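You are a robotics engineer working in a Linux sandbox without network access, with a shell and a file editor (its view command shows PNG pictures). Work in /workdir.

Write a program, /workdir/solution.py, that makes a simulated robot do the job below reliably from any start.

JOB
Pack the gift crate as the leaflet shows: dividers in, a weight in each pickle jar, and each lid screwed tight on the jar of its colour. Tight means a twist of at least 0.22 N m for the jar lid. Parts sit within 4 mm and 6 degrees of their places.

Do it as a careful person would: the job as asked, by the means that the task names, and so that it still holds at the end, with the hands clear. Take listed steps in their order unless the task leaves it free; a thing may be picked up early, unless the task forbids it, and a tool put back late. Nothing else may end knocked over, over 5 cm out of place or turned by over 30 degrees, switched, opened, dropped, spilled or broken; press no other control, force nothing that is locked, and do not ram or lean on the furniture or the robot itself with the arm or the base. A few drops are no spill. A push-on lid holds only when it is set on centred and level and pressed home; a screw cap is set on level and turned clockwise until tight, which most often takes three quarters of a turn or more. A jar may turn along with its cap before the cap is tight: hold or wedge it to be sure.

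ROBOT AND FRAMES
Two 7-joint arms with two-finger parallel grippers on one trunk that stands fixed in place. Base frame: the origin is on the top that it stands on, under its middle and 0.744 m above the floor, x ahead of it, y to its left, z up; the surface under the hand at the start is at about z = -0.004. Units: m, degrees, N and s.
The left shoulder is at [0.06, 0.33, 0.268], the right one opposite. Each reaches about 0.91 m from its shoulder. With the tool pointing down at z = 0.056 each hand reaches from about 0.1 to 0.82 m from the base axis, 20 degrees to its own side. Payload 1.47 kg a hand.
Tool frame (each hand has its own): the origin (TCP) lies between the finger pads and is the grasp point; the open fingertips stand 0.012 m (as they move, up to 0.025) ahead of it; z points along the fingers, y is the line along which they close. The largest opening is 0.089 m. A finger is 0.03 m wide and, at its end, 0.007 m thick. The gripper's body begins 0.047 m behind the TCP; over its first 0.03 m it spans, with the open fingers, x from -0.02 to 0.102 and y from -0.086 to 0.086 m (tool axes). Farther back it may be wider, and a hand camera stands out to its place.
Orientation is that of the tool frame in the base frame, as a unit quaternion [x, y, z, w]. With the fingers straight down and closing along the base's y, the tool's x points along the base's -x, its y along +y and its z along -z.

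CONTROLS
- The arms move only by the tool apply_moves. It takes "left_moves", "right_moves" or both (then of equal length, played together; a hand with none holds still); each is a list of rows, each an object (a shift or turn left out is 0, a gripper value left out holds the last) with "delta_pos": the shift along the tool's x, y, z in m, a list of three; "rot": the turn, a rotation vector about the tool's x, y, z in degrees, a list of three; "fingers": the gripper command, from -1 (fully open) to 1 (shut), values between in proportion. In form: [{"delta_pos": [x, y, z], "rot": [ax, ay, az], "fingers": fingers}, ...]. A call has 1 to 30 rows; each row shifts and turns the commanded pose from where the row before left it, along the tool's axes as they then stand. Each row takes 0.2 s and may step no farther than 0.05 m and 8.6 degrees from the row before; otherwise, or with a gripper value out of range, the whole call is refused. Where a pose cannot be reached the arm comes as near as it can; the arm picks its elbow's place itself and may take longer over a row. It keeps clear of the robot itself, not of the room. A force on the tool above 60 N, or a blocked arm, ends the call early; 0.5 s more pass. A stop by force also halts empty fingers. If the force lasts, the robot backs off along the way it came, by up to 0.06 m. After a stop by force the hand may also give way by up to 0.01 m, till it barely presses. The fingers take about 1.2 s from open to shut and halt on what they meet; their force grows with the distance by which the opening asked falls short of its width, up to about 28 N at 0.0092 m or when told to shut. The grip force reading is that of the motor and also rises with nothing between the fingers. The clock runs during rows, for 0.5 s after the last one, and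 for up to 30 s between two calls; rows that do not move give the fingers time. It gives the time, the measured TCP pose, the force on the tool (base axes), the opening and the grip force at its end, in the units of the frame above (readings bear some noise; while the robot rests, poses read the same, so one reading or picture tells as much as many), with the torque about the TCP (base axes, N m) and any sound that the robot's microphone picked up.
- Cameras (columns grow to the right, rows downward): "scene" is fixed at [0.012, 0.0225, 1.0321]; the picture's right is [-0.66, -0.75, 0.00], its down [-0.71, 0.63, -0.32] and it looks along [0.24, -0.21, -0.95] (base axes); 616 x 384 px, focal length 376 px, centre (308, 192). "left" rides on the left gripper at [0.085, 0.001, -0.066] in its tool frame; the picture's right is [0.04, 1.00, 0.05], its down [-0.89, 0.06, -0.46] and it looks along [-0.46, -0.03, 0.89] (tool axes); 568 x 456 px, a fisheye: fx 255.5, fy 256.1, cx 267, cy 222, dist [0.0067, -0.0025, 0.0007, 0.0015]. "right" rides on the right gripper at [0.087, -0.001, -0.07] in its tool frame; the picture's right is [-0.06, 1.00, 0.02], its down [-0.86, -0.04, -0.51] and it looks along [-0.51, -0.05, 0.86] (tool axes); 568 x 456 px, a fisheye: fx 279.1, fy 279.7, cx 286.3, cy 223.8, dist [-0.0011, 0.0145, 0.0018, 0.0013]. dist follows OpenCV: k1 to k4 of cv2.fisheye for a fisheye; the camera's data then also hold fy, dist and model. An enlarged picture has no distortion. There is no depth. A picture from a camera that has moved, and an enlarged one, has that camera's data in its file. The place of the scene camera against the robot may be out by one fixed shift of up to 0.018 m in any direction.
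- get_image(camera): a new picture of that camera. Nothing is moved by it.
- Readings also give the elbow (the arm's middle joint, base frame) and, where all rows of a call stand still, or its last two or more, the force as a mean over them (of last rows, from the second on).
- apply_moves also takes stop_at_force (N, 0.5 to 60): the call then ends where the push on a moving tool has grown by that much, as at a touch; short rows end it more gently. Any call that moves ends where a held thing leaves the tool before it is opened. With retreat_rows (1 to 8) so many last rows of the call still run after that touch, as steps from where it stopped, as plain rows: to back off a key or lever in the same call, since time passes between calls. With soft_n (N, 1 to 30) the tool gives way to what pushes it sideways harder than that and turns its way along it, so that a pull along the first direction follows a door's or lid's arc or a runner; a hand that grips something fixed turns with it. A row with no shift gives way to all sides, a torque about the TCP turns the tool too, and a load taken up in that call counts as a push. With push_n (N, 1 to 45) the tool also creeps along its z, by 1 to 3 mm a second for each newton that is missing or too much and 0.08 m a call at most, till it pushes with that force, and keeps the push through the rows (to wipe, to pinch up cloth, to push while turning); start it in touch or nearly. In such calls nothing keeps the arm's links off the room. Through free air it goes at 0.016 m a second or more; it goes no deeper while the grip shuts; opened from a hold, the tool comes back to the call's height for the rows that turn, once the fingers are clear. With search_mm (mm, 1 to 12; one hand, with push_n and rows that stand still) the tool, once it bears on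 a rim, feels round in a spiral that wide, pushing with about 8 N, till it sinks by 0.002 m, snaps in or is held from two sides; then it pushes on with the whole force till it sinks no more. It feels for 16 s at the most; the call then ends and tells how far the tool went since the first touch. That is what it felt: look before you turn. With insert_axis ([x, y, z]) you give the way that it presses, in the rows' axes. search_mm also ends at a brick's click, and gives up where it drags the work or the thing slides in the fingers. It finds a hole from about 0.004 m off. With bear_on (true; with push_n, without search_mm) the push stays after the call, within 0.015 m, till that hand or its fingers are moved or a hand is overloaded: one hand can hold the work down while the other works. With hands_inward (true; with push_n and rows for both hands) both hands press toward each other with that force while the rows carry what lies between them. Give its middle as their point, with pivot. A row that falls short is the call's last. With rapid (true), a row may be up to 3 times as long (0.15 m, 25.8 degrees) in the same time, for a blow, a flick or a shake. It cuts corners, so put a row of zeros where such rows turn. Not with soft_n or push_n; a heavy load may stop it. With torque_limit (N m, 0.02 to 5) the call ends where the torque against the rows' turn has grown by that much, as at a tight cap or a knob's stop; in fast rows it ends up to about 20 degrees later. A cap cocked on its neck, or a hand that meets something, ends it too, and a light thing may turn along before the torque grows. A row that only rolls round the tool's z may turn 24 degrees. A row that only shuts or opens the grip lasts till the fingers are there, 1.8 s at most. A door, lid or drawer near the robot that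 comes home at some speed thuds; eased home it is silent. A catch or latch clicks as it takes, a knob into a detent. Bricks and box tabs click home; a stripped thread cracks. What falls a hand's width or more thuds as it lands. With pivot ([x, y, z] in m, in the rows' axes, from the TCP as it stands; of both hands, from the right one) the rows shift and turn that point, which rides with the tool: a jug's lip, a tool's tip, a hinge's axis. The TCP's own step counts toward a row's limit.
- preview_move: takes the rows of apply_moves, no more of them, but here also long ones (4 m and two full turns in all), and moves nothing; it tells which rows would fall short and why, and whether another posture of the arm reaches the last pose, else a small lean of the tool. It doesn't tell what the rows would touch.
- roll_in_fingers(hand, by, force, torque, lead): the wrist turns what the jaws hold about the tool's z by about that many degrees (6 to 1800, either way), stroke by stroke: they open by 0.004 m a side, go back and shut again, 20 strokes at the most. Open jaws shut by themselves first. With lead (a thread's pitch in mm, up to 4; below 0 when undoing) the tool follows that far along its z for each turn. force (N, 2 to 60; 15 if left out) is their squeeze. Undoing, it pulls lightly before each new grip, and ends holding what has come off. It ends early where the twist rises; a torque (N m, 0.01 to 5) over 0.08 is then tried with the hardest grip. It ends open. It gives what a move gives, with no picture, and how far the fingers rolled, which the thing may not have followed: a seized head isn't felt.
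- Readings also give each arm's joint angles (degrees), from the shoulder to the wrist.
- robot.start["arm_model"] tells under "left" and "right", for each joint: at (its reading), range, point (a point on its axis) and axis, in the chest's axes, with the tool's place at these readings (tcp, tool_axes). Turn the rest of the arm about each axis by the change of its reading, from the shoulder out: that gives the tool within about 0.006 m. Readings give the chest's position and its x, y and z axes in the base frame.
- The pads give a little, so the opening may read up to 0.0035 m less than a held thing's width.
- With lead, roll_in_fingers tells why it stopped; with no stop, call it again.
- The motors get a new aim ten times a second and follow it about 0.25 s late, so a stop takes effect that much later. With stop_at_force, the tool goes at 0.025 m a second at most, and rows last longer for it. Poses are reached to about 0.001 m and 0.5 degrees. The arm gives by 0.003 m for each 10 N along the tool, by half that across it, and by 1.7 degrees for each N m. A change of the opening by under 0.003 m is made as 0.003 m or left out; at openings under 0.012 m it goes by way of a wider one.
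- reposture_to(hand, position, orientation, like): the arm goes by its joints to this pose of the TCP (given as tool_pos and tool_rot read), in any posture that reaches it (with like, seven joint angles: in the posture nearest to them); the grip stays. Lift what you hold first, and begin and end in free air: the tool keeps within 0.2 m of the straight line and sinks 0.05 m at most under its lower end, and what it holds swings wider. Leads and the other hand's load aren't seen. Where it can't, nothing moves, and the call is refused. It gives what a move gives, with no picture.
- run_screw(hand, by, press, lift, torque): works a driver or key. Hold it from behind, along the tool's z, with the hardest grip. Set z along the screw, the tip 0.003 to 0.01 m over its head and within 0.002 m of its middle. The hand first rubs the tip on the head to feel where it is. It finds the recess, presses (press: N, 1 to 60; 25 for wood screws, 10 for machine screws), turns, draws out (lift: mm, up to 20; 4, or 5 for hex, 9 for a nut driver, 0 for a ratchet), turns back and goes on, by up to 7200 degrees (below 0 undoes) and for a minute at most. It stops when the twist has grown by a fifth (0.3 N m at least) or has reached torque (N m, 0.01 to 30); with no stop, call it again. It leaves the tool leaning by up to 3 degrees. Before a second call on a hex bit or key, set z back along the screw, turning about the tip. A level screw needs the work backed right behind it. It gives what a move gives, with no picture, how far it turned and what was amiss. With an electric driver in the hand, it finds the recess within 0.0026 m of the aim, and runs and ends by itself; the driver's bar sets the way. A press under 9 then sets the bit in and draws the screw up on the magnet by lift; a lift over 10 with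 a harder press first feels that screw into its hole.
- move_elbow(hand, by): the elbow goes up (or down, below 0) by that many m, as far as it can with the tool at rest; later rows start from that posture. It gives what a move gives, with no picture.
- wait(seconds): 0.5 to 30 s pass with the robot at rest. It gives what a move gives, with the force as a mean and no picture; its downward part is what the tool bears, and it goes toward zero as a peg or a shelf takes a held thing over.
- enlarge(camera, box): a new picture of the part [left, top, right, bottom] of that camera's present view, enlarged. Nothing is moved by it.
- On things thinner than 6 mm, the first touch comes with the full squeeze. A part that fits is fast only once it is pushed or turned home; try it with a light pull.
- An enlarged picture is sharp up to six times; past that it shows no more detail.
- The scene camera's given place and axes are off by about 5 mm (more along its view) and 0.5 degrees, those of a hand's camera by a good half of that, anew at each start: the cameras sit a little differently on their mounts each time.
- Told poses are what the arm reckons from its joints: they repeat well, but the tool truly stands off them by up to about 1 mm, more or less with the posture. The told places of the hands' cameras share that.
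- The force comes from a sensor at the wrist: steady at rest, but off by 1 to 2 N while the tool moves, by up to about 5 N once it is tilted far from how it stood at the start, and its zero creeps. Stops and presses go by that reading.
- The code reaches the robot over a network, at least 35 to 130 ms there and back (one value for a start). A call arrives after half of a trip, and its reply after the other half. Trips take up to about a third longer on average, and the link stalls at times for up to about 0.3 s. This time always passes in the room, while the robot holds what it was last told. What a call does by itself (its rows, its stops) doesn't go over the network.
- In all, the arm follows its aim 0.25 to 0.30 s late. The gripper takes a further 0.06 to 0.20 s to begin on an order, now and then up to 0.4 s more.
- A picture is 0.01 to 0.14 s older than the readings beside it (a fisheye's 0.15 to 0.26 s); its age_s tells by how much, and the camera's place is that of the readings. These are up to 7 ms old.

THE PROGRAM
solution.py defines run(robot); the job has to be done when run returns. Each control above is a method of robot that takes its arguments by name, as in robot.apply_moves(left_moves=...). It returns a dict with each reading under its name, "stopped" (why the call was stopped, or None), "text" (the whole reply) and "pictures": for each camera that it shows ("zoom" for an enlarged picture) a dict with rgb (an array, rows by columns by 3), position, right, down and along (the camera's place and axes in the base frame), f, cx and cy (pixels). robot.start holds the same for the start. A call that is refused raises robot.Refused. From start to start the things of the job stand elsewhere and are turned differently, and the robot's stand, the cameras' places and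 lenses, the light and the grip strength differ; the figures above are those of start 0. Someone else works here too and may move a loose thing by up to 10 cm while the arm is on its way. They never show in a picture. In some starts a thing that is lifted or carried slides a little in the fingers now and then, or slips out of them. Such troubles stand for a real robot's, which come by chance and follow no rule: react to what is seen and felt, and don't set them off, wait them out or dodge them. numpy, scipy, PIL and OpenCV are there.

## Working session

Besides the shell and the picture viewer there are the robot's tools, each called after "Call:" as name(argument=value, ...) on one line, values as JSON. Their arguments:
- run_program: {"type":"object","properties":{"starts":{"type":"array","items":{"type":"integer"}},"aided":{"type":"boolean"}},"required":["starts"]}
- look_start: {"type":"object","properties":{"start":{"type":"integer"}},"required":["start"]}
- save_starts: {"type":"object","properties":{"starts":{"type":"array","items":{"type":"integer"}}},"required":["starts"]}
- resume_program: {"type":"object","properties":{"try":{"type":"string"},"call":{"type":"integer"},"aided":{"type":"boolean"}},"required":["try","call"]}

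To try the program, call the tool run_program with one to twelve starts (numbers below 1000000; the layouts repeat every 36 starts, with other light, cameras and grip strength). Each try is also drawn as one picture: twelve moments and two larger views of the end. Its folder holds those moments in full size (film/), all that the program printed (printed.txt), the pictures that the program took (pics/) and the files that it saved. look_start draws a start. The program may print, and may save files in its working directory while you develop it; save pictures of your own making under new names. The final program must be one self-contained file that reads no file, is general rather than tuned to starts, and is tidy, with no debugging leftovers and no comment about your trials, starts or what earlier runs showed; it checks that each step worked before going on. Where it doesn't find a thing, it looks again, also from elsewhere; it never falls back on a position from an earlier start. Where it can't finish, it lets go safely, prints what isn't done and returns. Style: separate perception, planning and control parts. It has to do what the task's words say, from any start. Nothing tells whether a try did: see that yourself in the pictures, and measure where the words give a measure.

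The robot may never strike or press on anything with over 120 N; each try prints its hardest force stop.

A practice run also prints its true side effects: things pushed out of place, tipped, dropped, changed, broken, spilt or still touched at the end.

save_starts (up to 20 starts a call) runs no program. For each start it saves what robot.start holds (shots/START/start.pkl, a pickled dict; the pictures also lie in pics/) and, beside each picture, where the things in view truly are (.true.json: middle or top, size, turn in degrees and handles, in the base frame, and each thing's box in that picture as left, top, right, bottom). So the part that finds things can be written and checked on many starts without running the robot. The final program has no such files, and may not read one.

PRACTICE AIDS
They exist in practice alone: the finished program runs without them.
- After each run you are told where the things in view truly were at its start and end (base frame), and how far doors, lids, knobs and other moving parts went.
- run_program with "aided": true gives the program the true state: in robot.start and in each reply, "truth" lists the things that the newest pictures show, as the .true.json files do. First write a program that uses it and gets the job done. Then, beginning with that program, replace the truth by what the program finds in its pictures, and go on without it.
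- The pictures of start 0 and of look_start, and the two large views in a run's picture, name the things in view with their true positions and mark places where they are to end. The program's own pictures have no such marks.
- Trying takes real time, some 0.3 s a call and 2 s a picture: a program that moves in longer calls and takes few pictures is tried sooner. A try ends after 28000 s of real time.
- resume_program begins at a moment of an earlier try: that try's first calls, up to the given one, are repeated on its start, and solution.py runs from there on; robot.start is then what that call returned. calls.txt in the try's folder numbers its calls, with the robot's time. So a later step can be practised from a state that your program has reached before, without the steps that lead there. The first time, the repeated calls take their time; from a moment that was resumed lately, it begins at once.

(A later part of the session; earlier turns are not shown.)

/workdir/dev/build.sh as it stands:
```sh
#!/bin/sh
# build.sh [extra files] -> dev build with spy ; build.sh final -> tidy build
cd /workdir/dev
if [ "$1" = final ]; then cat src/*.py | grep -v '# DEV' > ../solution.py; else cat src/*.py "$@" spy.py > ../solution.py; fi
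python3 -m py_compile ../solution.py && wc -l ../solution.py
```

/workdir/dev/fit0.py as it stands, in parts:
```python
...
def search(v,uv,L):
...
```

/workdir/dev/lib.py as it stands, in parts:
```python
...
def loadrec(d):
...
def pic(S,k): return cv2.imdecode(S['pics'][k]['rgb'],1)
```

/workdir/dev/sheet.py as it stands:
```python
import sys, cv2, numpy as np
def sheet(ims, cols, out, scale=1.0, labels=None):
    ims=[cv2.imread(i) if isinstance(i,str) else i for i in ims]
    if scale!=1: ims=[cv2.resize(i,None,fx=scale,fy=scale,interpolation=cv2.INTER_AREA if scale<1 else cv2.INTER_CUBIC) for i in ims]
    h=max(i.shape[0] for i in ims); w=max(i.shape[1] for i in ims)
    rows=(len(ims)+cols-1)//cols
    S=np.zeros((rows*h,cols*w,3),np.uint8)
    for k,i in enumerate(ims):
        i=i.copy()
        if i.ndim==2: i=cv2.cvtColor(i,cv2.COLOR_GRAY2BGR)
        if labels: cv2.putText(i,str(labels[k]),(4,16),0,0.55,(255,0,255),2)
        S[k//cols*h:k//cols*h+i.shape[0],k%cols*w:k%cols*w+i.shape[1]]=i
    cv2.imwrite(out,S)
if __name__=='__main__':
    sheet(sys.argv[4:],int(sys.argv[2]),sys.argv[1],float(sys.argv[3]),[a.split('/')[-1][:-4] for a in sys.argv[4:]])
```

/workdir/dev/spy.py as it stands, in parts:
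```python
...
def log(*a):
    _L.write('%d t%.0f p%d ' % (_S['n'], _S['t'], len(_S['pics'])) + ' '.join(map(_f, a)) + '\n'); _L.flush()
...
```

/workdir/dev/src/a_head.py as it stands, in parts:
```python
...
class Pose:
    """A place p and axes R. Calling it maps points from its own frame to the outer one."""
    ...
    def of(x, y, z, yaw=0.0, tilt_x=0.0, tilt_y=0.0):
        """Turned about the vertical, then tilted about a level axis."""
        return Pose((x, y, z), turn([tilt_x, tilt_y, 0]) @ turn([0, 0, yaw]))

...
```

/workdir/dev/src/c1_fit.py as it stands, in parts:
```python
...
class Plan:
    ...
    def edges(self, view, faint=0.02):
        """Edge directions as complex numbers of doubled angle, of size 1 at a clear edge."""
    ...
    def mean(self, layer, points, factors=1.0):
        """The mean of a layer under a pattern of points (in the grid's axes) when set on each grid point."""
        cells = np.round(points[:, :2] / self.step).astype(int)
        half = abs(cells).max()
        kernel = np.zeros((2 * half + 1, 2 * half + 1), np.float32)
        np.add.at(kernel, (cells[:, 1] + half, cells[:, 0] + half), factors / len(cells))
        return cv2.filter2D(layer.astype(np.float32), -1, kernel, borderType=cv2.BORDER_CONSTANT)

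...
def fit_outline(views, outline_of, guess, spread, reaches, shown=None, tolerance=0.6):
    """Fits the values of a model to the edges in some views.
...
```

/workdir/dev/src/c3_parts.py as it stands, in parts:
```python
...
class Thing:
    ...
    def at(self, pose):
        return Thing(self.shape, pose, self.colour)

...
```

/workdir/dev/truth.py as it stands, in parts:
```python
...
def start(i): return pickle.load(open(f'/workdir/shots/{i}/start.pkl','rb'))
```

```bash
cd /workdir; ls dev; grep -n "^def run" runs/012_start29/solution.py; awk '/^def run/{f=1} /development only/{f=0} f' runs/012_start29/solution.py | head -30; for s in 0 5 7 21 25; do echo == $s; grep -E " (tight|in .*lid|TROUBLE)" runs/014_start$s/log.txt | cut -c1-90;  grep -c "torque grew" runs/014_start$s/log.txt; done
```

```text
base.py
build.sh
cal.pkl
e1.py
e2.py
e3.py
e4.py
e5.py
fit0.py
lib.py
m1.py
m2.py
sheet.py
spy.py
src
t1.py
t10.py
t11.py
t12.py
t12.txt
t13.py
t14.py
t15.py
t2.py
t3.py
t4.py
t5.py
truth.py
1058:def run(robot):
1117:def run(robot):
def run(robot):
    def cy():
        robot.get_image(camera='scene'); return [(t['name'][:4], t['yaw']) for t in _S['truth'] if t['name'] in ('gift crate', 'lime pickle jar') or (t['name']=='jar lid' and t['centre'][2]>.05)]
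    a = 0
    for push, n, d in ((5, 3, 9), (5, 9, 3), (20, 8, 3), (40, 8, 3)):
        out = []
        for k in range(n):
            r = robot.apply_moves(left_moves=[{'rot': [0, 0, d / 3]}] * 3 + [{}] * 3, push_n=push); a += d
            out.append('%d:%.2f' % (a, r['left_wrist_torque'][2]))
        print(push, ' '.join(out), r['left_tool_pos'], cy())


def run(robot):
    t = time.time()
    try: _run(Spy(robot))
    except Exception: print(traceback.format_exc()[-700:]); log(traceback.format_exc())
    finally:
        log('END real', time.time() - t, 'cpu', time.process_time()); pickle.dump(_S, open('rec.pkl', 'wb'))
== 0
428 t680 p105 TROUBLE the weight has to be taken straight from above
459 t736 p110 TROUBLE the weight has to be taken straight from above
670 t1042 p158 in yellow lid [0.00 0.00 0.00] [0.43 0.35 -0.33 0.05 0.11 0.12]
693 t1090 p158 tight 380 3.97 0.42 [-6.50 -2.10 14.3]
735 t1150 p168 in green lid [0.00 0.00 0.00] [-0.34 -0.23 -0.54 -0.16 -0.07 0.34]
760 t1200 p168 tight 380 3.36 0.46 [-7.30 -4.90 16.3]
828 t1300 p178 in purple lid [-1.00 -1.73 0.00] [-1.35 0.79 0.70 -0.05 -0.07 0.20]
834 t1313 p178 tight 245 8.20 0.45 [1.70 6.60 14.4]
876 t1376 p188 in red lid [0.00 0.00 0.00] [0.14 0.01 -0.22 0.32 -0.00 0.12]
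892 t1412 p188 TROUBLE the fingers did not shut on the red lid
  File "solution.py", line 1328, in put_lid
  File "solution.py", line 1310, in regrip_lid
0
== 5
596 t887 p142 in yellow lid [0.00 0.00 0.00] [0.04 -0.33 -0.00 -0.21 -0.11 -0.12]
611 t924 p142 tight 325.16 6.50 0.43 [0.60 -0.30 8.80]
661 t992 p154 in red lid [0.00 0.00 0.00] [0.04 0.11 0.69 0.07 0.22 0.16]
680 t1033 p154 tight 315 4.49 0.39 [-0.10 2.20 12.9]
722 t1090 p164 in green lid [0.00 0.00 0.00] [-0.21 0.19 0.18 -0.08 -0.04 -0.16]
733 t1109 p164 tight 260 3.97 0.36 [1.60 2.90 14.8]
779 t1178 p174 in purple lid [0.00 0.00 0.00] [-0.32 -0.43 0.05 0.14 0.19 0.13]
793 t1212 p174 TROUBLE the fingers did not shut on the purple lid
  File "solution.py", line 1328, in put_lid
  File "solution.py", line 1310, in regrip_lid
0
== 7
496 t749 p121 TROUBLE the weight has to be taken straight from above
624 t945 p149 in green lid [0.00 0.00 0.00] [0.21 -0.03 -0.60 0.03 -0.10 -0.24]
652 t996 p149 tight 305 0.80 0.41 [-4.00 -4.30 14.9]
697 t1058 p159 in yellow lid [0.87 0.50 0.00] [-1.14 -0.92 2.44 -0.09 0.00 -0.14]
726 t1115 p159 tight 475 1.45 0.36 [-4.40 -1.20 14.1]
779 t1189 p169 in red lid [0.00 1.00 0.00] [1.57 -0.03 -0.67 -0.05 0.12 -0.03]
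795 t1225 p169 TROUBLE the fingers did not shut on the red lid
  File "solution.py", line 1328, in put_lid
  File "solution.py", line 1310, in regrip_lid
0
== 21
559 t807 p138 TROUBLE the green lid has to be taken straight from above
602 t876 p146 in green lid [0.00 0.00 0.00] [0.71 -0.21 0.23 -0.22 0.02 0.45]
623 t919 p146 tight 340 4.03 0.65 [-0.40 0.20 11.7]
665 t976 p156 in red lid [0.00 0.00 0.00] [-0.20 -0.10 0.09 0.14 -0.17 -0.01]
690 t1024 p156 tight 340 2.59 0.48 [-2.30 1.70 10.7]
732 t1081 p166 in purple lid [0.00 0.00 0.00] [0.18 0.48 -0.04 0.01 -0.10 0.15]
741 t1097 p166 tight 220 5.66 0.38 [-2.20 3.90 13.0]
783 t1154 p176 in yellow lid [0.00 0.00 0.00] [-0.19 0.29 -0.27 -0.09 0.14 0.15]
797 t1188 p176 TROUBLE the fingers did not shut on the yellow lid
  File "solution.py", line 1328, in put_lid
  File "solution.py", line 1310, in regrip_lid
0
== 25
606 t899 p148 in red lid [0.00 0.00 0.00] [0.08 0.56 -0.13 -0.11 0.05 -0.13]
630 t949 p148 tight 405.51 4.17 0.64 [0.50 0.00 11.0]
672 t1006 p158 in purple lid [0.00 0.00 0.00] [0.11 -0.44 0.71 -0.06 -0.19 -0.15]
696 t1056 p158 tight 405.30 4.01 0.57 [0.10 2.00 12.4]
741 t1125 p168 in green lid [0.00 0.00 0.00] [-0.07 0.05 -0.58 0.10 -0.08 0.05]
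749 t1140 p168 tight 255 6.42 0.35 [-4.00 0.00 14.0]
794 t1202 p178 in yellow lid [0.87 0.50 0.00] [-0.53 0.01 0.31 -0.30 0.33 -0.21]
808 t1238 p178 TROUBLE the fingers did not shut on the yellow lid
  File "solution.py", line 1328, in put_lid
  File "solution.py", line 1310, in regrip_lid
0
```

```bash
cd /workdir; for s in 21 5; do echo == $s; awk '$1>=590' runs/014_start$s/log.txt | grep -E " crate \[" | sed -E 's/ t[0-9]+ p[0-9]+//; s/ top.*yaw/ yaw/; s/tilt.*//' | cut -c1-100; done; awk '$1>=604 && $1<=623' runs/014_start21/log.txt | grep -E "screw" | cut -d' ' -f5- | cut -c1-70; cat runs/014_start0/calls.txt | sed -n 872,880p | cut -c1-150
```

```text
== 21
597 crate [408.0 -396.3 53.2 14.4] [0.78 0.90] TRUE gift [ 407. -397.] yaw -76.0 
633 crate [409.7 -394.7 53.4 12.4] [1.00 0.94] TRUE gift [ 409. -395.] yaw -78.0 
660 crate [409.8 -394.7 54.3 12.5] [0.97 1.00] TRUE gift [ 409. -395.] yaw -78.0 
700 crate [414.8 -396.3 53.9 10.6] [0.99 0.90] TRUE gift [ 414. -397.] yaw -80.0 
727 crate [414.7 -396.1 53.4 10.6] [0.97 0.96] TRUE gift [ 414. -397.] yaw -80.0 
751 crate [417.3 -397.6 52.9 9.18] [0.81 0.98] TRUE gift [ 417. -398.] yaw -81.0 
778 crate [417.3 -397.6 53.3 9.08] [0.86 0.97] TRUE gift [ 417. -398.] yaw -81.0 
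== 5
591 crate [351.7 13.7 52.1 4.31] [0.97 0.89] TRUE gift [351.  13.] yaw -86.0 
621 crate [350.3 23.8 51.9 -8.24] [0.89 0.90] TRUE gift [349.  24.] yaw -98.0 
627 crate [350.1 23.6 51.7 -8.33] [0.90 0.92] TRUE gift [349.  24.] yaw -98.0 
656 crate [349.4 23.3 53.0 -8.39] [0.98 0.94] TRUE gift [349.  24.] yaw -98.0 
690 crate [352.2 19.1 52.8 -11.1] [0.97 0.84] TRUE gift [352.  19.] yaw -101.0 
717 crate [351.9 18.9 52.7 -11.1] [0.96 1.00] TRUE gift [352.  19.] yaw -101.0 
743 crate [351.6 17.6 51.4 -11.1] [1.00 0.96] TRUE gift [352.  18.] yaw -101.0 
774 crate [352.1 18.6 51.6 -11.3] [0.87 0.85] TRUE gift [352.  18.] yaw -101.0 
60 7.43 0.03 [-0.90 -0.40 7.50] [0.41 0.83] 0.36
120 6.63 0.04 [-1.80 -0.20 7.90] [1.01 0.53] 0.36
180 5.83 0.04 [-1.40 -0.20 6.50] [0.91 -0.27] 0.32
240 5.03 0.03 [-2.20 -0.10 6.90] [0.31 -0.17] 0.16
260 4.73 0.04 [-3.50 -0.30 9.30] [0.11 0.13] 0.26
280 4.63 0.04 [-3.60 -0.70 8.70] [0.51 0.33] 0.23
300 4.43 0.04 [-1.20 -0.30 7.90] [0.61 0.43] 0.36
320 4.13 0.11 [-3.50 1.10 10.1] [0.11 0.63] 0.23
325 4.13 0.20 [-4.20 0.80 13.0] [0.41 0.63] 0.26
330 4.03 0.25 [-5.70 0.90 15.1] [0.51 0.73] 0.26
335 3.93 0.25 [-5.20 0.90 13.3] [0.61 0.83] 0.23
872 1368.4 s wait
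873 1368.5 s enlarge
874 1371.6 s apply_moves
875 1373.2 s apply_moves
876 1375.9 s apply_moves
877 1377.5 s apply_moves
878 1380.2 s apply_moves
879 1382.8 s apply_moves
880 1385.4 s apply_moves
```

```bash
cd /workdir; awk '$1>=876 && $1<=877' runs/014_start0/log.txt | cut -c1-230; cat > dev/m3.py <<'EOF'


def run(robot):
    side = 'left' if robot.start['left_tool_pos'][2] < robot.start['right_tool_pos'][2] else 'right'
    def mv(rows, **k):
        return robot.apply_moves(**{side + '_moves': rows}, **k)
    def op(w): return mv([{'fingers': 1 - 2 * w / 89}] * 3)
    def z(d, n, **k): return mv([{'delta_pos': [0, 0, -d / n / 1000]}] * n, **k)
    def show(r): return '%.1f/%.0f/%.2f%s' % (r[side + '_tool_pos'][2] * 1e3, r[side + '_wrist_force'][2], r[side + '_wrist_torque'][2], '!' if r['stopped'] else '')
    print(show(op(robot.start[side + '_opening'] * 1e3 + 4)))
    z(18, 4); op(24)
    print(show(z(-15, 12, stop_at_force=3)))
    print(show(mv([{}] * 5, push_n=8)))
    print([show(mv([{'rot': [0, 0, 6]}] * 7, push_n=8)) for k in range(6)])
    z(8, 3); mv([{'rot': [0, 0, -18]}] * 14)
    print(show(z(-15, 12, stop_at_force=3)))
    print(show(mv([{}] * 5, push_n=8)))
    print([show(mv([{'rot': [0, 0, 6]}] * 5, push_n=8)) for k in range(6)])
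    for push in (12, 16, 22, 30):
        mv([{}] * 4, push_n=push)
        print(push, [show(mv([{'rot': [0, 0, 1.5]}] * 3, push_n=push)) for k in range(3)])
    z(40, 4)
EOF
dev/build.sh m3.py
```

```text
876 t1376 p188   > l apply 10 {'stop_at_force': 5.0} [367.0 -172.3 116.5] F [-0.10 0.00 0.40] M [-0.02 0.01 0.03] w 48.80  
876 t1376 p188 in red lid [0.00 0.00 0.00] [0.14 0.01 -0.22 0.32 -0.00 0.12]
877 t1378 p188   > l apply 5 {'push_n': 6, 'insert_axis': [0.003871045182199194, -0.002240604963340102, 0.9999899972992711]} [367.5 -172.2 112.9] F [-0.60 2.40 5.70] M [0.05 0.12 0.03] w 48.80  
877 t1378 p188 screw 0 7.18 0 [-0.60 2.40 5.70] [0.60 0.43] 0.11
1447 ../solution.py
```

Call:
resume_program(try="014_start0", call=877)

```text
start 0: the program ran to its end; ended at 1440 s after 38 calls; force stops 0; side effects: none; picture: runs/015_start0/film.png
truly, at the start (base frame, m): long divider middle [0.494, -0.155, 0.029], turned 84.0 degrees; short divider middle [0.451, -0.151, 0.029], turned 84.0 degrees; mango pickle jar middle [0.41, 0.003, 0.047], turned 15.0 degrees; pickle weight middle [0.268, 0.096, 0.016], turned 97.0 degrees; lime pickle jar middle [0.274, 0.002, 0.047], turned 99.0 degrees; pickle weight middle [0.263, -0.3, 0.016], turned 93.0 degrees; garlic pickle jar middle [0.347, -0.31, 0.047], turned -118.0 degrees; pickle weight middle [0.371, 0.151, 0.016], turned 99.0 degrees; chilli pickle jar middle [0.195, -0.318, 0.047], turned 178.0 degrees; pickle weight middle [0.22, -0.455, 0.016], turned -29.0 degrees; jar lid middle [0.275, -0.482, 0.014], turned 68.0 degrees; jar lid middle [0.438, -0.455, 0.014], turned -105.0 degrees; jar lid middle [0.455, 0.21, 0.014], turned 66.0 degrees; jar lid middle [0.358, 0.236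, 0.014], turned 155.0 degrees; pickle crate leaflet middle [0.622, -0.168, 0.129], turned -96.0 degrees; gift crate middle [0.337, -0.139, 0.029], turned -96.0 degrees
truly, at the end (base frame, m): long divider middle [0.345, -0.139, 0.035], turned 82.0 degrees; short divider middle [0.346, -0.139, 0.035], turned -8.0 degrees; mango pickle jar middle [0.379, -0.115, 0.053], turned -8.0 degrees; pickle weight middle [0.312, -0.166, 0.081], turned 73.0 degrees; lime pickle jar middle [0.312, -0.165, 0.053], turned 83.0 degrees; pickle weight middle [0.379, -0.115, 0.081], turned 109.0 degrees; garlic pickle jar middle [0.321, -0.106, 0.053], turned -99.0 degrees; pickle weight middle [0.321, -0.106, 0.081], turned 63.0 degrees; chilli pickle jar middle [0.371, -0.172, 0.053], turned 169.0 degrees; pickle weight middle [0.37, -0.173, 0.081], turned 26.0 degrees; jar lid middle [0.379, -0.115, 0.089], turned -117.0 degrees; jar lid middle [0.312, -0.165, 0.089], turned 54.0 degrees; jar lid middle [0.321, -0.106, 0.09], turned -100.0 degrees; jar lid middle [0.371, -0.172, 0.089], turned -141.0 degrees; gift crate middle [0.346, -0.14, 0.028], turned -98.0 degrees; pickle crate board middle [0.347, -0.14, 0.008], turned -96.0 degrees
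113.1/0/0.03
124.3/1/0.02!
124.1/8/0.03
['123.7/8/0.05', '123.3/8/0.06', '122.9/8/0.06', '122.5/7/0.05', '122.1/8/0.05', '121.6/8/0.06']
121.9/1/0.02!
121.6/8/0.01
['121.3/7/0.05', '121.0/7/0.05', '120.4/7/0.05', '120.3/9/0.13', '120.7/7/0.14', '120.7/8/0.14']
12 ['120.3/12/0.22', '120.2/13/0.23', '120.3/11/0.19']
16 ['120.1/15/0.26', '120.1/16/0.28', '120.1/15/0.29']
22 ['120.0/22/0.35', '120.1/22/0.39', '120.1/22/0.39']
30 ['119.8/29/0.52', '119.7/30/0.54', '119.5/30/0.51']
```

```bash
cd /workdir
grep -E "caught|crate \[|slid| in |held|seated|TROUBLE" runs/014_start4/log.txt | sed -E 's/ t[0-9]+ p/ p/' | sed -n 7,30p | cut -c1-200;  grep -E "caught|crate \[|slid| in |held|seated|TROUBLE" runs/014_start6/log.txt | sed -E 's/ t[0-9]+ p/ p/' | sed -n 1,22p | cut -c1-200
```

```text
157 p42 caught long divider [0.87 0.50 0.00] [0.76 -1.37 36.7 -0.00 0.31 0.34]
162 p42 in long divider [-0.87 -0.50 0.00] [-0.80 0.72 -0.71 -0.00 -0.07 -0.25]
163 p42 seated [-0.29 0.55 2.69 -0.00 -0.32 -0.17]
172 p44 crate [310.0 -47.3 50.0 -4.17] [0.96 0.65] TRUE gift [310. -47.] top 50 yaw -95.0 tilt 0
191 p49 held [26.2 -1.16 -4.04 0.59 -0.00 -0.50] 0.87 [443.7 -101.1 55.5 89.5 0.00 0.00] TRUE short [444. -75.] top 52 yaw -91.0 tilt 0
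199 p51 crate [309.9 -47.2 50.1 -4.31] [1.00 0.95] TRUE gift [310. -47.] top 50 yaw -95.0 tilt 0
201 p52 slid short divider [0.11 -0.01 -0.29 0.64 0.00 -0.30] -0.24 [284.2 -45.5 184.7 -3.78 0.11 -0.00] TRUE short [311. -47.] top 181 yaw 176.0 tilt 0
204 p52   > r apply 12 {'stop_at_force': 5.0} [284.7 -45.5 98.5] F [-0.40 0.20 0.00] M [-0.01 -0.05 0.00] w 4.00 stopped in row 9 (right hand): the force on the tool changed by as much as was asked; t
204 p52 caught short divider [0.00 0.00 0.00] [0.54 -0.10 33.4 -0.23 0.00 0.00]
207 p52   > r apply 12 {'stop_at_force': 5.0} [284.8 -45.1 98.5] F [-0.30 0.10 0.00] M [-0.01 -0.05 0.01] w 4.00 stopped in row 5 (right hand): the force on the tool changed by as much as was asked; t
207 p52 caught short divider [0.87 0.50 0.00] [0.61 0.31 33.4 -0.23 0.00 0.00]
210 p52   > r apply 12 {'stop_at_force': 5.0} [284.0 -45.1 100.2] F [-0.10 0.20 0.10] M [-0.04 -0.03 0.00] w 4.00 stopped in row 6 (right hand): the force on the tool changed by as much as was asked; 
210 p52 caught short divider [-0.87 -0.50 0.00] [-0.18 0.25 35.1 0.23 0.13 -0.34]
213 p52   > r apply 12 {'stop_at_force': 5.0} [284.5 -44.6 100.2] F [-0.30 0.20 0.50] M [-0.03 -0.09 0.01] w 4.00 stopped in row 5 (right hand): the force on the tool changed by as much as was asked; 
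213 p52 caught short divider [0.00 1.00 0.00] [0.28 0.79 35.1 0.23 0.00 0.00]
216 p52   > r apply 12 {'stop_at_force': 5.0} [283.7 -46.5 100.5] F [-0.60 0.10 0.70] M [-0.01 -0.11 0.01] w 4.00 stopped in row 5 (right hand): the force on the tool changed by as much as was asked; 
216 p52 caught short divider [-0.00 -1.00 0.00] [-0.38 -1.17 35.4 -0.23 0.00 0.00]
219 p52   > r apply 12 {'stop_at_force': 5.0} [284.0 -44.4 100.1] F [-0.40 0.10 0.50] M [-0.01 -0.05 0.00] w 4.00 stopped in row 6 (right hand): the force on the tool changed by as much as was asked; 
219 p52 caught short divider [-0.87 0.50 0.00] [-0.23 0.95 35.0 0.23 0.01 -0.23]
222 p52   > r apply 12 {'stop_at_force': 5.0} [285.3 -45.8 100.1] F [-0.60 0.20 0.60] M [-0.01 -0.01 0.01] w 4.00 stopped in row 6 (right hand): the force on the tool changed by as much as was asked; 
222 p52 caught short divider [0.87 -0.50 0.00] [1.16 -0.35 35.0 0.23 -0.13 0.34]
225 p52   > r apply 12 {'stop_at_force': 5.0} [285.5 -43.9 100.3] F [-0.30 0.30 0.70] M [0.00 -0.01 0.01] w 4.00 stopped in row 6 (right hand): the force on the tool changed by as much as was asked; t
225 p52 caught short divider [1.00 1.73 0.00] [1.23 1.56 35.2 -0.23 0.01 -0.23]
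228 p52   > r apply 12 {'stop_at_force': 5.0} [282.8 -46.9 100.2] F [-0.50 0.10 0.60] M [0.00 -0.04 0.02] w 4.00 stopped in row 6 (right hand): the force on the tool changed by as much as was asked; t
140 p39 held [30.8 -0.59 -4.58 -180.4 -0.08 0.02] 0.81 [471.9 35.6 59.6 -91.9 0.08 -0.08] TRUE long [471.   5.] top 55 yaw 88.0 tilt 0
148 p41 crate [323.6 8.66 52.6 -1.80] [1.00 0.99] TRUE gift [324.   9.] top 53 yaw -91.0 tilt 0
150 p42 slid long divider [-0.12 0.30 0.11 360.3 0.00 -0.03] -0.10 [325.0 38.8 187.6 -91.9 0.00 0.16] TRUE long [324.   9.] top 183 yaw 88.0 tilt 0
153 p42   > l apply 12 {'stop_at_force': 5.0} [325.5 38.2 104.5] F [-0.30 0.10 0.10] M [0.01 -0.03 0.00] w 3.50 stopped in row 9 (left hand): the force on the tool changed by as much as was asked; the
153 p42 caught long divider [0.00 0.00 0.00] [0.23 0.91 36.9 -0.01 0.16 0.00]
156 p42   > l apply 12 {'stop_at_force': 5.0} [325.1 39.5 104.4] F [0.00 -0.30 0.00] M [0.02 0.00 0.00] w 3.50 stopped in row 5 (left hand): the force on the tool changed by as much as was asked; the 
156 p42 caught long divider [0.87 0.50 0.00] [-1.06 0.47 36.8 -0.01 0.16 0.00]
159 p42   > l apply 12 {'stop_at_force': 5.0} [324.3 37.6 103.4] F [0.20 -0.10 0.40] M [-0.08 0.00 0.02] w 3.50 stopped in row 8 (left hand): the force on the tool changed by as much as was asked; the
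159 p42 caught long divider [-0.87 -0.50 0.00] [0.87 -0.27 35.8 -0.17 -0.15 -0.49]
162 p42   > l apply 12 {'stop_at_force': 5.0} [325.0 39.8 103.4] F [0.10 -0.20 -0.50] M [0.01 0.03 0.00] w 3.50 stopped in row 7 (left hand): the force on the tool changed by as much as was asked; the
162 p42 caught long divider [0.00 1.00 0.00] [-1.36 0.35 35.8 -0.17 -0.32 -0.01]
165 p42   > l apply 12 {'stop_at_force': 5.0} [324.7 37.3 103.1] F [-0.30 0.70 0.40] M [-0.01 0.00 -0.02] w 3.50 stopped in row 7 (left hand): the force on the tool changed by as much as was asked; th
165 p42 caught long divider [-0.00 -1.00 0.00] [1.15 0.14 35.5 -0.17 0.00 -0.16]
168 p42   > l apply 12 {'stop_at_force': 5.0} [324.0 38.2 104.2] F [-0.10 0.20 0.30] M [-0.01 0.00 0.01] w 3.50 stopped in row 6 (left hand): the force on the tool changed by as much as was asked; the
168 p42 caught long divider [-0.87 0.50 0.00] [0.28 -0.59 36.6 0.48 -0.01 0.32]
171 p42   > l apply 12 {'stop_at_force': 5.0} [325.7 38.5 104.6] F [-0.40 -0.10 0.20] M [0.02 -0.01 0.00] w 3.50 stopped in row 5 (left hand): the force on the tool changed by as much as was asked; th
171 p42 caught long divider [0.87 -0.50 0.00] [-0.08 1.10 37.0 -0.01 0.00 -0.16]
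174 p42   > l apply 12 {'stop_at_force': 5.0} [326.0 39.6 104.3] F [0.00 -0.20 0.20] M [0.04 0.00 -0.01] w 3.50 stopped in row 7 (left hand): the force on the tool changed by as much as was asked; the
174 p42 caught long divider [1.00 1.73 0.00] [-1.19 1.36 36.7 -0.17 0.08 0.08]
177 p42   > l apply 12 {'stop_at_force': 5.0} [323.6 36.6 103.9] F [0.20 -0.40 0.00] M [-0.07 -0.05 0.00] w 3.50 stopped in row 7 (left hand): the force on the tool changed by as much as was asked; th
177 p42 caught long divider [-1.00 -1.73 0.00] [1.89 -0.94 36.3 -0.17 0.24 -0.08]
180 p42   > l apply 12 {'stop_at_force': 5.0} [323.5 40.7 104.5] F [-0.30 -0.20 0.70] M [0.07 -0.01 0.00] w 3.50 stopped in row 6 (left hand): the force on the tool changed by as much as was asked; th
```

```bash
cd /workdir; python3 - <<'EOF'
import re,glob
for f in sorted(glob.glob('runs/014_*/log.txt')):
    out=[];cur=[]
    for l in open(f):
        m=re.search(r' (caught|in) (.*?) \[(.*?)\] \[(.*?)\]',l)
        if m:
            v=list(map(float,m.group(4).split()))
            if m.group(1)=='caught': cur.append('%.0f'%v[2])
            else:
                if cur: out.append(m.group(2).replace(' divider','')+':'+','.join(cur)+' in(%.1f,%.1f)'%(v[0],v[1]))
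                cur=[]
    print(f[14:-8],' | '.join(out))
EOF
```

```text
0 purple lid:6,6,6,6,6,6,6,6 in(-1.4,0.8)
1 long:35,36 in(-0.9,0.7)
10 
11 
21 
25 long:32 in(-0.6,1.1) | short:35 in(0.6,0.7) | yellow lid:5 in(-0.5,0.0)
4 long:36,37 in(-0.8,0.7) | short:33,33,35,35,35,35,35,35,35,36,35,35,34 in(-0.4,-0.2) | purple lid:6 in(0.9,-1.0)
5 long:36,36 in(0.2,-0.7)
6 long:37,37,36,36,36,37,37,37,36,37,36,37,37 in(-0.5,-0.5)
7 yellow lid:3 in(-1.1,-0.9) | red lid:5,5,5 in(1.6,-0.0)
8 
9 long:34,34 in(0.2,-0.6) | short:31 in(0.6,0.6)
```

```bash
cd /workdir; python3 - <<'EOF'
import re,glob,collections,numpy as np
np.set_printoptions(precision=2,suppress=True,linewidth=200)
D=collections.defaultdict(list)
for f in sorted(glob.glob('runs/014_*/log.txt')):
    for l in open(f):
        m=re.search(r'^(\d+) t\d+ p(\d+) held \[(.*?)\] (\S+)',l)
        if m: held=(int(m.group(2))-1,np.array(m.group(3).split(),float),float(m.group(4)))
        m=re.search(r'^(\d+) t\d+ p(\d+) shut (\S+) \[(.*?)\]',l)
        if m: shut=(float(m.group(3)),np.array(m.group(4).split(),float))
        m=re.search(r'^(\d+) t\d+ p(\d+) slid .*?(\w+) \[(.*?)\] (\S+)',l)
        if m:
            v=np.array(m.group(4).split(),float); v[3]=(v[3]+180)%360-180; d=float(m.group(5))
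            D['slid '+m.group(3)].append(np.r_[v,d]); e=held[1]-shut[1]; e[1]=held[1][1]; e[3]=(e[3]+180)%360-180
            D['held '+m.group(3)].append(np.r_[e,held[2],shut[0]])
            if d<-.2 or abs(v[:3]).max()>1.2: print(f[14:-8],m.group(3),'pics',held[0],int(m.group(2))-1,v,held[2],d)
        m=re.search(r'confirm .*?(\w+) \[(.*?)\] \[(.*?)\]',l)
        if m: D['conf '+m.group(1)].append(np.array((m.group(2)+' '+m.group(3)).split(),float))
for k in sorted(D):
    a=np.array(D[k]); print(k,len(a),'mean',a.mean(0),'sd',a.std(0),'min',a.min(0)[6:])
EOF
```

```text
21 weight pics 107 110 [ 0.47  0.04 -0.03  0.    0.09 -0.04] 0.77 -0.25
4 divider pics 48 51 [ 0.11 -0.01 -0.29  0.64  0.   -0.3 ] 0.87 -0.24
7 jar pics 90 93 [-0.77  0.36 -0.22  0.05  0.16 -0.33] 0.88 -0.39
7 weight pics 110 113 [ 1.54 -0.16  0.56  0.   -0.01  0.03] 0.62 0.22
7 lid pics 145 148 [-1.2  -0.36  1.03  0.    0.04 -0.18] 0.93 -0.43
9 divider pics 48 51 [ 0.8  -0.23 -0.2  -0.1  -0.    0.07] 0.84 -0.21
conf divider 22 mean [-0.13 -0.18  0.36  0.12 -0.01 -0.21  0.92  0.91] sd [0.49 0.4  0.57 0.26 0.06 0.83 0.12 0.13] min [0.54 0.48]
conf jar 41 mean [ 0.05 -0.09 -0.41  0.05 -0.34 -0.42  0.73  0.87] sd [0.49 0.5  0.61 0.95 0.61 0.76 0.08 0.06] min [0.41 0.73]
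conf lid 19 mean [ 0.5   0.46  1.5   0.    0.43 -0.46  0.78  0.89] sd [0.9  0.91 0.89 0.   1.01 1.41 0.13 0.04] min [0.53 0.81]
conf weight 36 mean [ 0.17  0.25  0.78  0.   -0.    0.11  0.89  0.77] sd [0.84 1.04 0.84 0.   0.91 1.24 0.06 0.06] min [0.76 0.56]
held divider 24 mean [ 0.22 -0.21 -0.16  0.2  -0.   -0.2   0.84 -0.13] sd [0.61 0.42 0.39 0.48 0.   0.47 0.07 0.15] min [ 0.68 -0.29]
held jar 41 mean [-0.17 -0.03  0.09  0.01 -0.03  0.19  0.9  -0.46] sd [0.51 0.34 0.52 0.51 0.19 0.33 0.03 0.33] min [ 0.77 -1.26]
held lid 25 mean [-0.09  0.13 -0.34  0.    0.11 -0.16  0.92  0.26] sd [0.52 0.4  0.42 0.   0.31 1.12 0.04 0.26] min [ 0.82 -0.36]
held weight 36 mean [ 1.19  0.05  0.17  0.    0.01  0.11  0.72 -0.18] sd [0.42 0.31 0.44 0.   0.08 0.27 0.07 0.17] min [ 0.57 -0.5 ]
slid divider 24 mean [ 0.07 -0.06 -0.01  0.04  0.    0.07 -0.03] sd [0.32 0.2  0.27 0.3  0.   0.4  0.09] min [-0.24]
slid jar 41 mean [-0.03  0.06 -0.04  0.05  0.03  0.01 -0.02] sd [0.27 0.24 0.28 0.46 0.13 0.14 0.07] min [-0.39]
slid lid 25 mean [ 0.05  0.02  0.14  0.   -0.11 -0.11 -0.02] sd [0.41 0.29 0.37 0.   0.24 0.47 0.09] min [-0.43]
slid weight 36 mean [ 0.38  0.08  0.41  0.    0.01  0.06 -0.  ] sd [0.33 0.17 0.31 0.   0.07 0.32 0.09] min [-0.25]
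```

```bash
cd /workdir/dev; python3 - <<'EOF'
from lib import *
S=loadrec('014_start7')
ks=[90,110,145,93,113,148]
sheet([cv2.resize(pic(S,k),(420,400)) for k in ks],3,'/tmp/a.png',1,ks)
EOF
```

```text
(no output)
```

View /tmp/a.png

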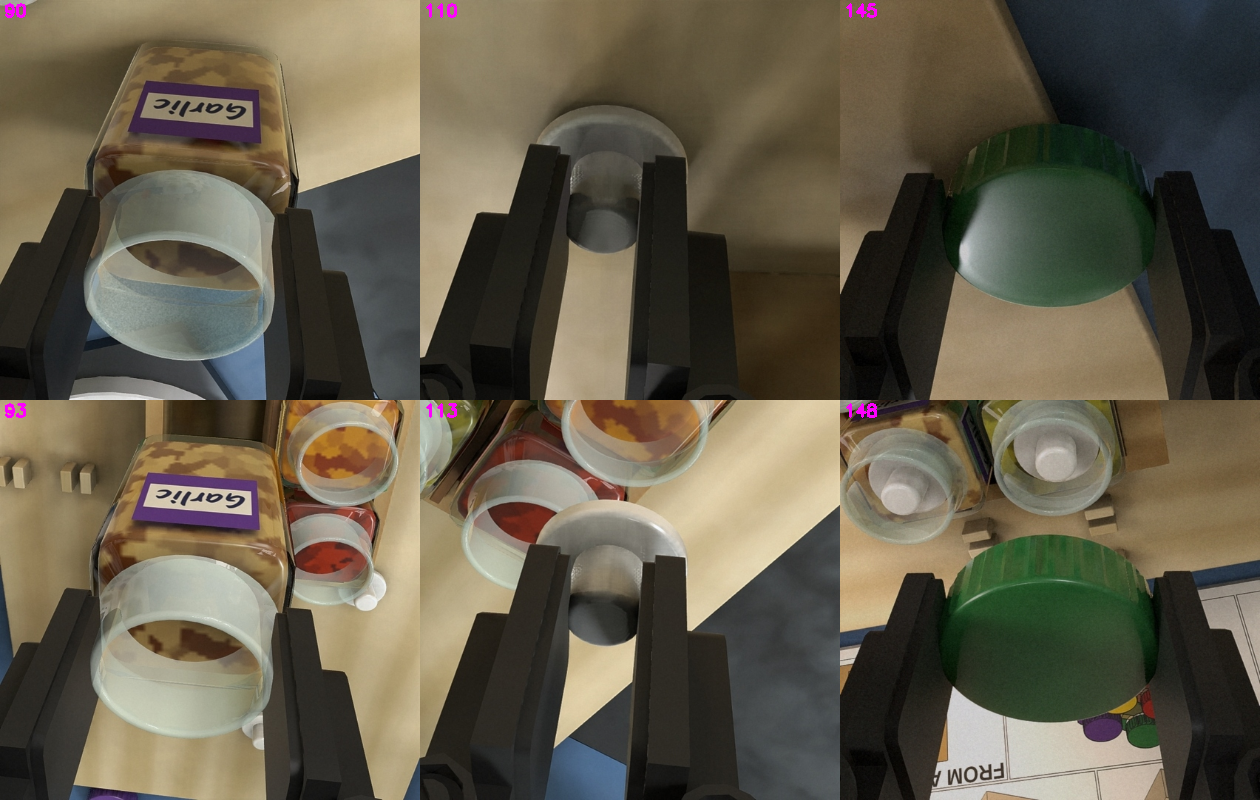

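```bash
cd /workdir/dev; cat > t16.py <<'EOF'
from lib import *
from multiprocessing import Pool
import time
def wide(view, held):
    shown = {view: held.at(view.hand * held.pose).shown(held.shape.edges, view, ())}
    def outline_of(values, _):
        return (view.hand * Pose.of(*values[:6]) * held.pose)(held.shape.edges[:, :2])
    still = fit_outline([view], outline_of, np.zeros(6), [.3,.3,.3,.3,.2,.3], (1.2, .7), shown)
    fits=[fit_outline([view], outline_of, [x,0,z,0,0,t], [4,.3,4,.3,.2,8], (4, 2, 1.2, .7), shown) for x in (-4,0,4) for z in (0,-4) for t in (-8,0,8)]
    return still, max(fits,key=lambda f:f.score)
def job(d):
    S=loadrec(d); C=[c for c in S['calls'] if c[0]=='fit_held']; out=[]
    for a,b in zip(C,C[1:]):
        va,ha,sp=S['un'](a[2]); vb,hb,_=S['un'](b[2])
        if vb.hand.p[2]<150 or va.hand.p[2]>150: continue
        t=time.time(); s,w=wide(vb,hb)
        if w.score>s.score+.04: out.append('%s %s p%d still %.2f wide %.2f %s %.1fs'%(d[9:],hb.shape.name,vb.serial,s.score,w.score,w.values[[0,2,5]],time.time()-t))
    return out
if __name__=='__main__':
    for o in Pool(2).map(job,[f.split('/')[-1] for f in sorted(glob.glob('/workdir/runs/014_*'))]):
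        for l in o: print(l)
EOF
export OMP_NUM_THREADS=1 OPENBLAS_NUM_THREADS=1; python3 -u t16.py
```

```text
0 short divider p51 still 0.93 wide 0.98 [2.83 1.87 0.69] 0.3s
0 weight p117 still 0.76 wide 0.90 [-1.01 -5.05 12.36] 0.3s
0 weight p127 still 0.78 wide 0.87 [-1.98 -6.37 12.18] 0.3s
0 weight p137 still 0.77 wide 0.83 [ 7.58  0.69 14.16] 0.3s
0 weight p147 still 0.74 wide 0.80 [ 7.68  1.36 13.51] 0.3s
0 lid p157 still 0.91 wide 0.97 [-1.26  0.26 -1.88] 0.4s
0 lid p167 still 0.83 wide 0.94 [-1.41  0.2  -1.83] 0.3s
1 long divider p41 still 0.77 wide 0.92 [ 5.72 -0.75  5.19] 0.3s
1 short divider p51 still 0.55 wide 0.81 [ 3.02 -5.71  3.21] 0.3s
1 weight p125 still 0.78 wide 0.88 [ -6.14  -5.28 -10.3 ] 0.3s
11 long divider p41 still 0.84 wide 0.89 [5.16 0.29 2.21] 0.3s
11 short divider p51 still 0.76 wide 0.83 [4.56 0.59 3.82] 0.3s
11 weight p114 still 0.79 wide 0.90 [ 0.54  2.39 -2.77] 0.3s
21 long divider p36 still 0.81 wide 0.91 [-2.68 -1.27 -1.22] 0.3s
21 short divider p46 still 0.86 wide 0.93 [ 3.34 -9.06 -6.5 ] 0.3s
21 jar p90 still 0.83 wide 0.89 [-0.6  -0.48 -0.13] 0.5s
21 weight p100 still 0.61 wide 0.76 [ 8.43  3.15 12.81] 0.3s
21 weight p110 still 0.53 wide 0.76 [0.44 0.19 7.55] 0.3s
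21 weight p120 still 0.66 wide 0.82 [ 0.78 -4.57 14.13] 0.3s
21 weight p130 still 0.75 wide 0.80 [ -2.71   1.67 -11.04] 0.3s
21 lid p155 still 0.88 wide 0.96 [ 0.28  0.99 -0.32] 0.3s
25 weight p107 still 0.59 wide 0.79 [ 0.45 -0.79 11.  ] 0.3s
25 weight p137 still 0.58 wide 0.84 [11.29  4.9  14.77] 0.3s
25 lid p157 still 0.75 wide 0.94 [-0.78  0.58 -1.27] 0.4s
25 lid p177 still 0.89 wide 0.93 [0.49 0.13 1.6 ] 0.3s
4 long divider p41 still 0.68 wide 0.83 [ 0.1  -0.34  3.25] 0.2s
4 short divider p51 still 0.62 wide 0.77 [ 2.45 -5.28 -3.87] 0.3s
4 weight p130 still 0.60 wide 0.85 [ 1.33  3.05 -1.81] 0.3s
4 weight p140 still 0.73 wide 0.82 [ 8.28  2.65 13.14] 0.3s
4 weight p150 still 0.76 wide 0.84 [ 7.85  2.98 11.72] 0.3s
4 lid p170 still 0.75 wide 0.92 [-0.55 -1.42 -0.31] 0.3s
5 long divider p41 still 0.58 wide 0.67 [-1.53 -4.23  0.17] 0.3s
5 short divider p51 still 0.75 wide 0.80 [ 0.98 -3.93 -9.11] 0.3s
5 weight p101 still 0.75 wide 0.85 [ 0.5  -5.95 15.9 ] 0.3s
5 weight p121 still 0.74 wide 0.85 [-2.05 -6.43 12.66] 0.3s
5 weight p131 still 0.78 wide 0.87 [ 0.45 -4.66 14.03] 0.3s
5 lid p153 still 0.92 wide 0.96 [ 0.19  0.16 -0.83] 0.4s
5 lid p163 still 0.89 wide 0.98 [-0.15  0.94 -2.78] 0.3s
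6 long divider p41 still 0.71 wide 0.79 [-0.22  1.2  -0.47] 0.3s
6 short divider p59 still 0.78 wide 0.83 [-0.82 -1.47  1.13] 0.3s
6 weight p116 still 0.59 wide 0.84 [ 2.47 -4.06 16.64] 0.4s
6 weight p131 still 0.64 wide 0.87 [ 2.94 -3.17 16.24] 0.4s
6 weight p141 still 0.61 wide 0.84 [ 1.84 -4.38 16.44] 0.3s
6 weight p151 still 0.56 wide 0.94 [-10.6   -4.76  -7.99] 0.3s
6 lid p191 still 0.88 wide 0.97 [0.34 0.07 0.42] 0.3s
7 long divider p41 still 0.94 wide 1.00 [ 1.33 -0.88 -1.29] 0.3s
7 jar p83 still 0.86 wide 0.90 [-0.31  0.58 -0.04] 0.6s
7 jar p93 still 0.47 wide 0.90 [-0.25 -5.87 -0.03] 0.6s
7 weight p103 still 0.67 wide 0.88 [-7.75 -4.59 -1.37] 0.3s
7 weight p113 still 0.58 wide 0.86 [-3.89 -3.08 -7.88] 0.3s
7 weight p128 still 0.68 wide 0.87 [ 2.29 -4.24 17.49] 0.3s
7 weight p138 still 0.60 wide 0.80 [ 2.15  3.12 -0.89] 0.3s
7 lid p148 still 0.44 wide 0.99 [0.15 4.18 0.42] 0.4s
7 lid p168 still 0.83 wide 0.92 [ 1.12  0.96 -0.73] 0.3s
8 short divider p51 still 0.77 wide 0.93 [-0.66 -5.45 -3.72] 0.2s
9 short divider p51 still 0.60 wide 0.67 [ 3.74 -2.66  1.07] 0.2s
9 weight p147 still 0.54 wide 0.82 [-0.51 -5.09 13.34] 0.3s
```

```bash
cd /workdir/dev; python3 - <<'EOF'
from lib import *
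ims=[]
for d,a,b in (('014_start4',48,51),('014_start6',38,41),('014_start21',107,110)):
    S=loadrec(d); A,B=pic(S,a),pic(S,b); B=cv2.resize(B,A.shape[1::-1])
    g=lambda i: cv2.createCLAHE(3,(3,3)).apply(cv2.cvtColor(i,cv2.COLOR_BGR2GRAY))
    ims.append(cv2.resize(np.dstack([g(A),g(A),g(B)]),(430,430)))
sheet(ims,3,'/tmp/a.png')
EOF
```

```text
(no output)
```

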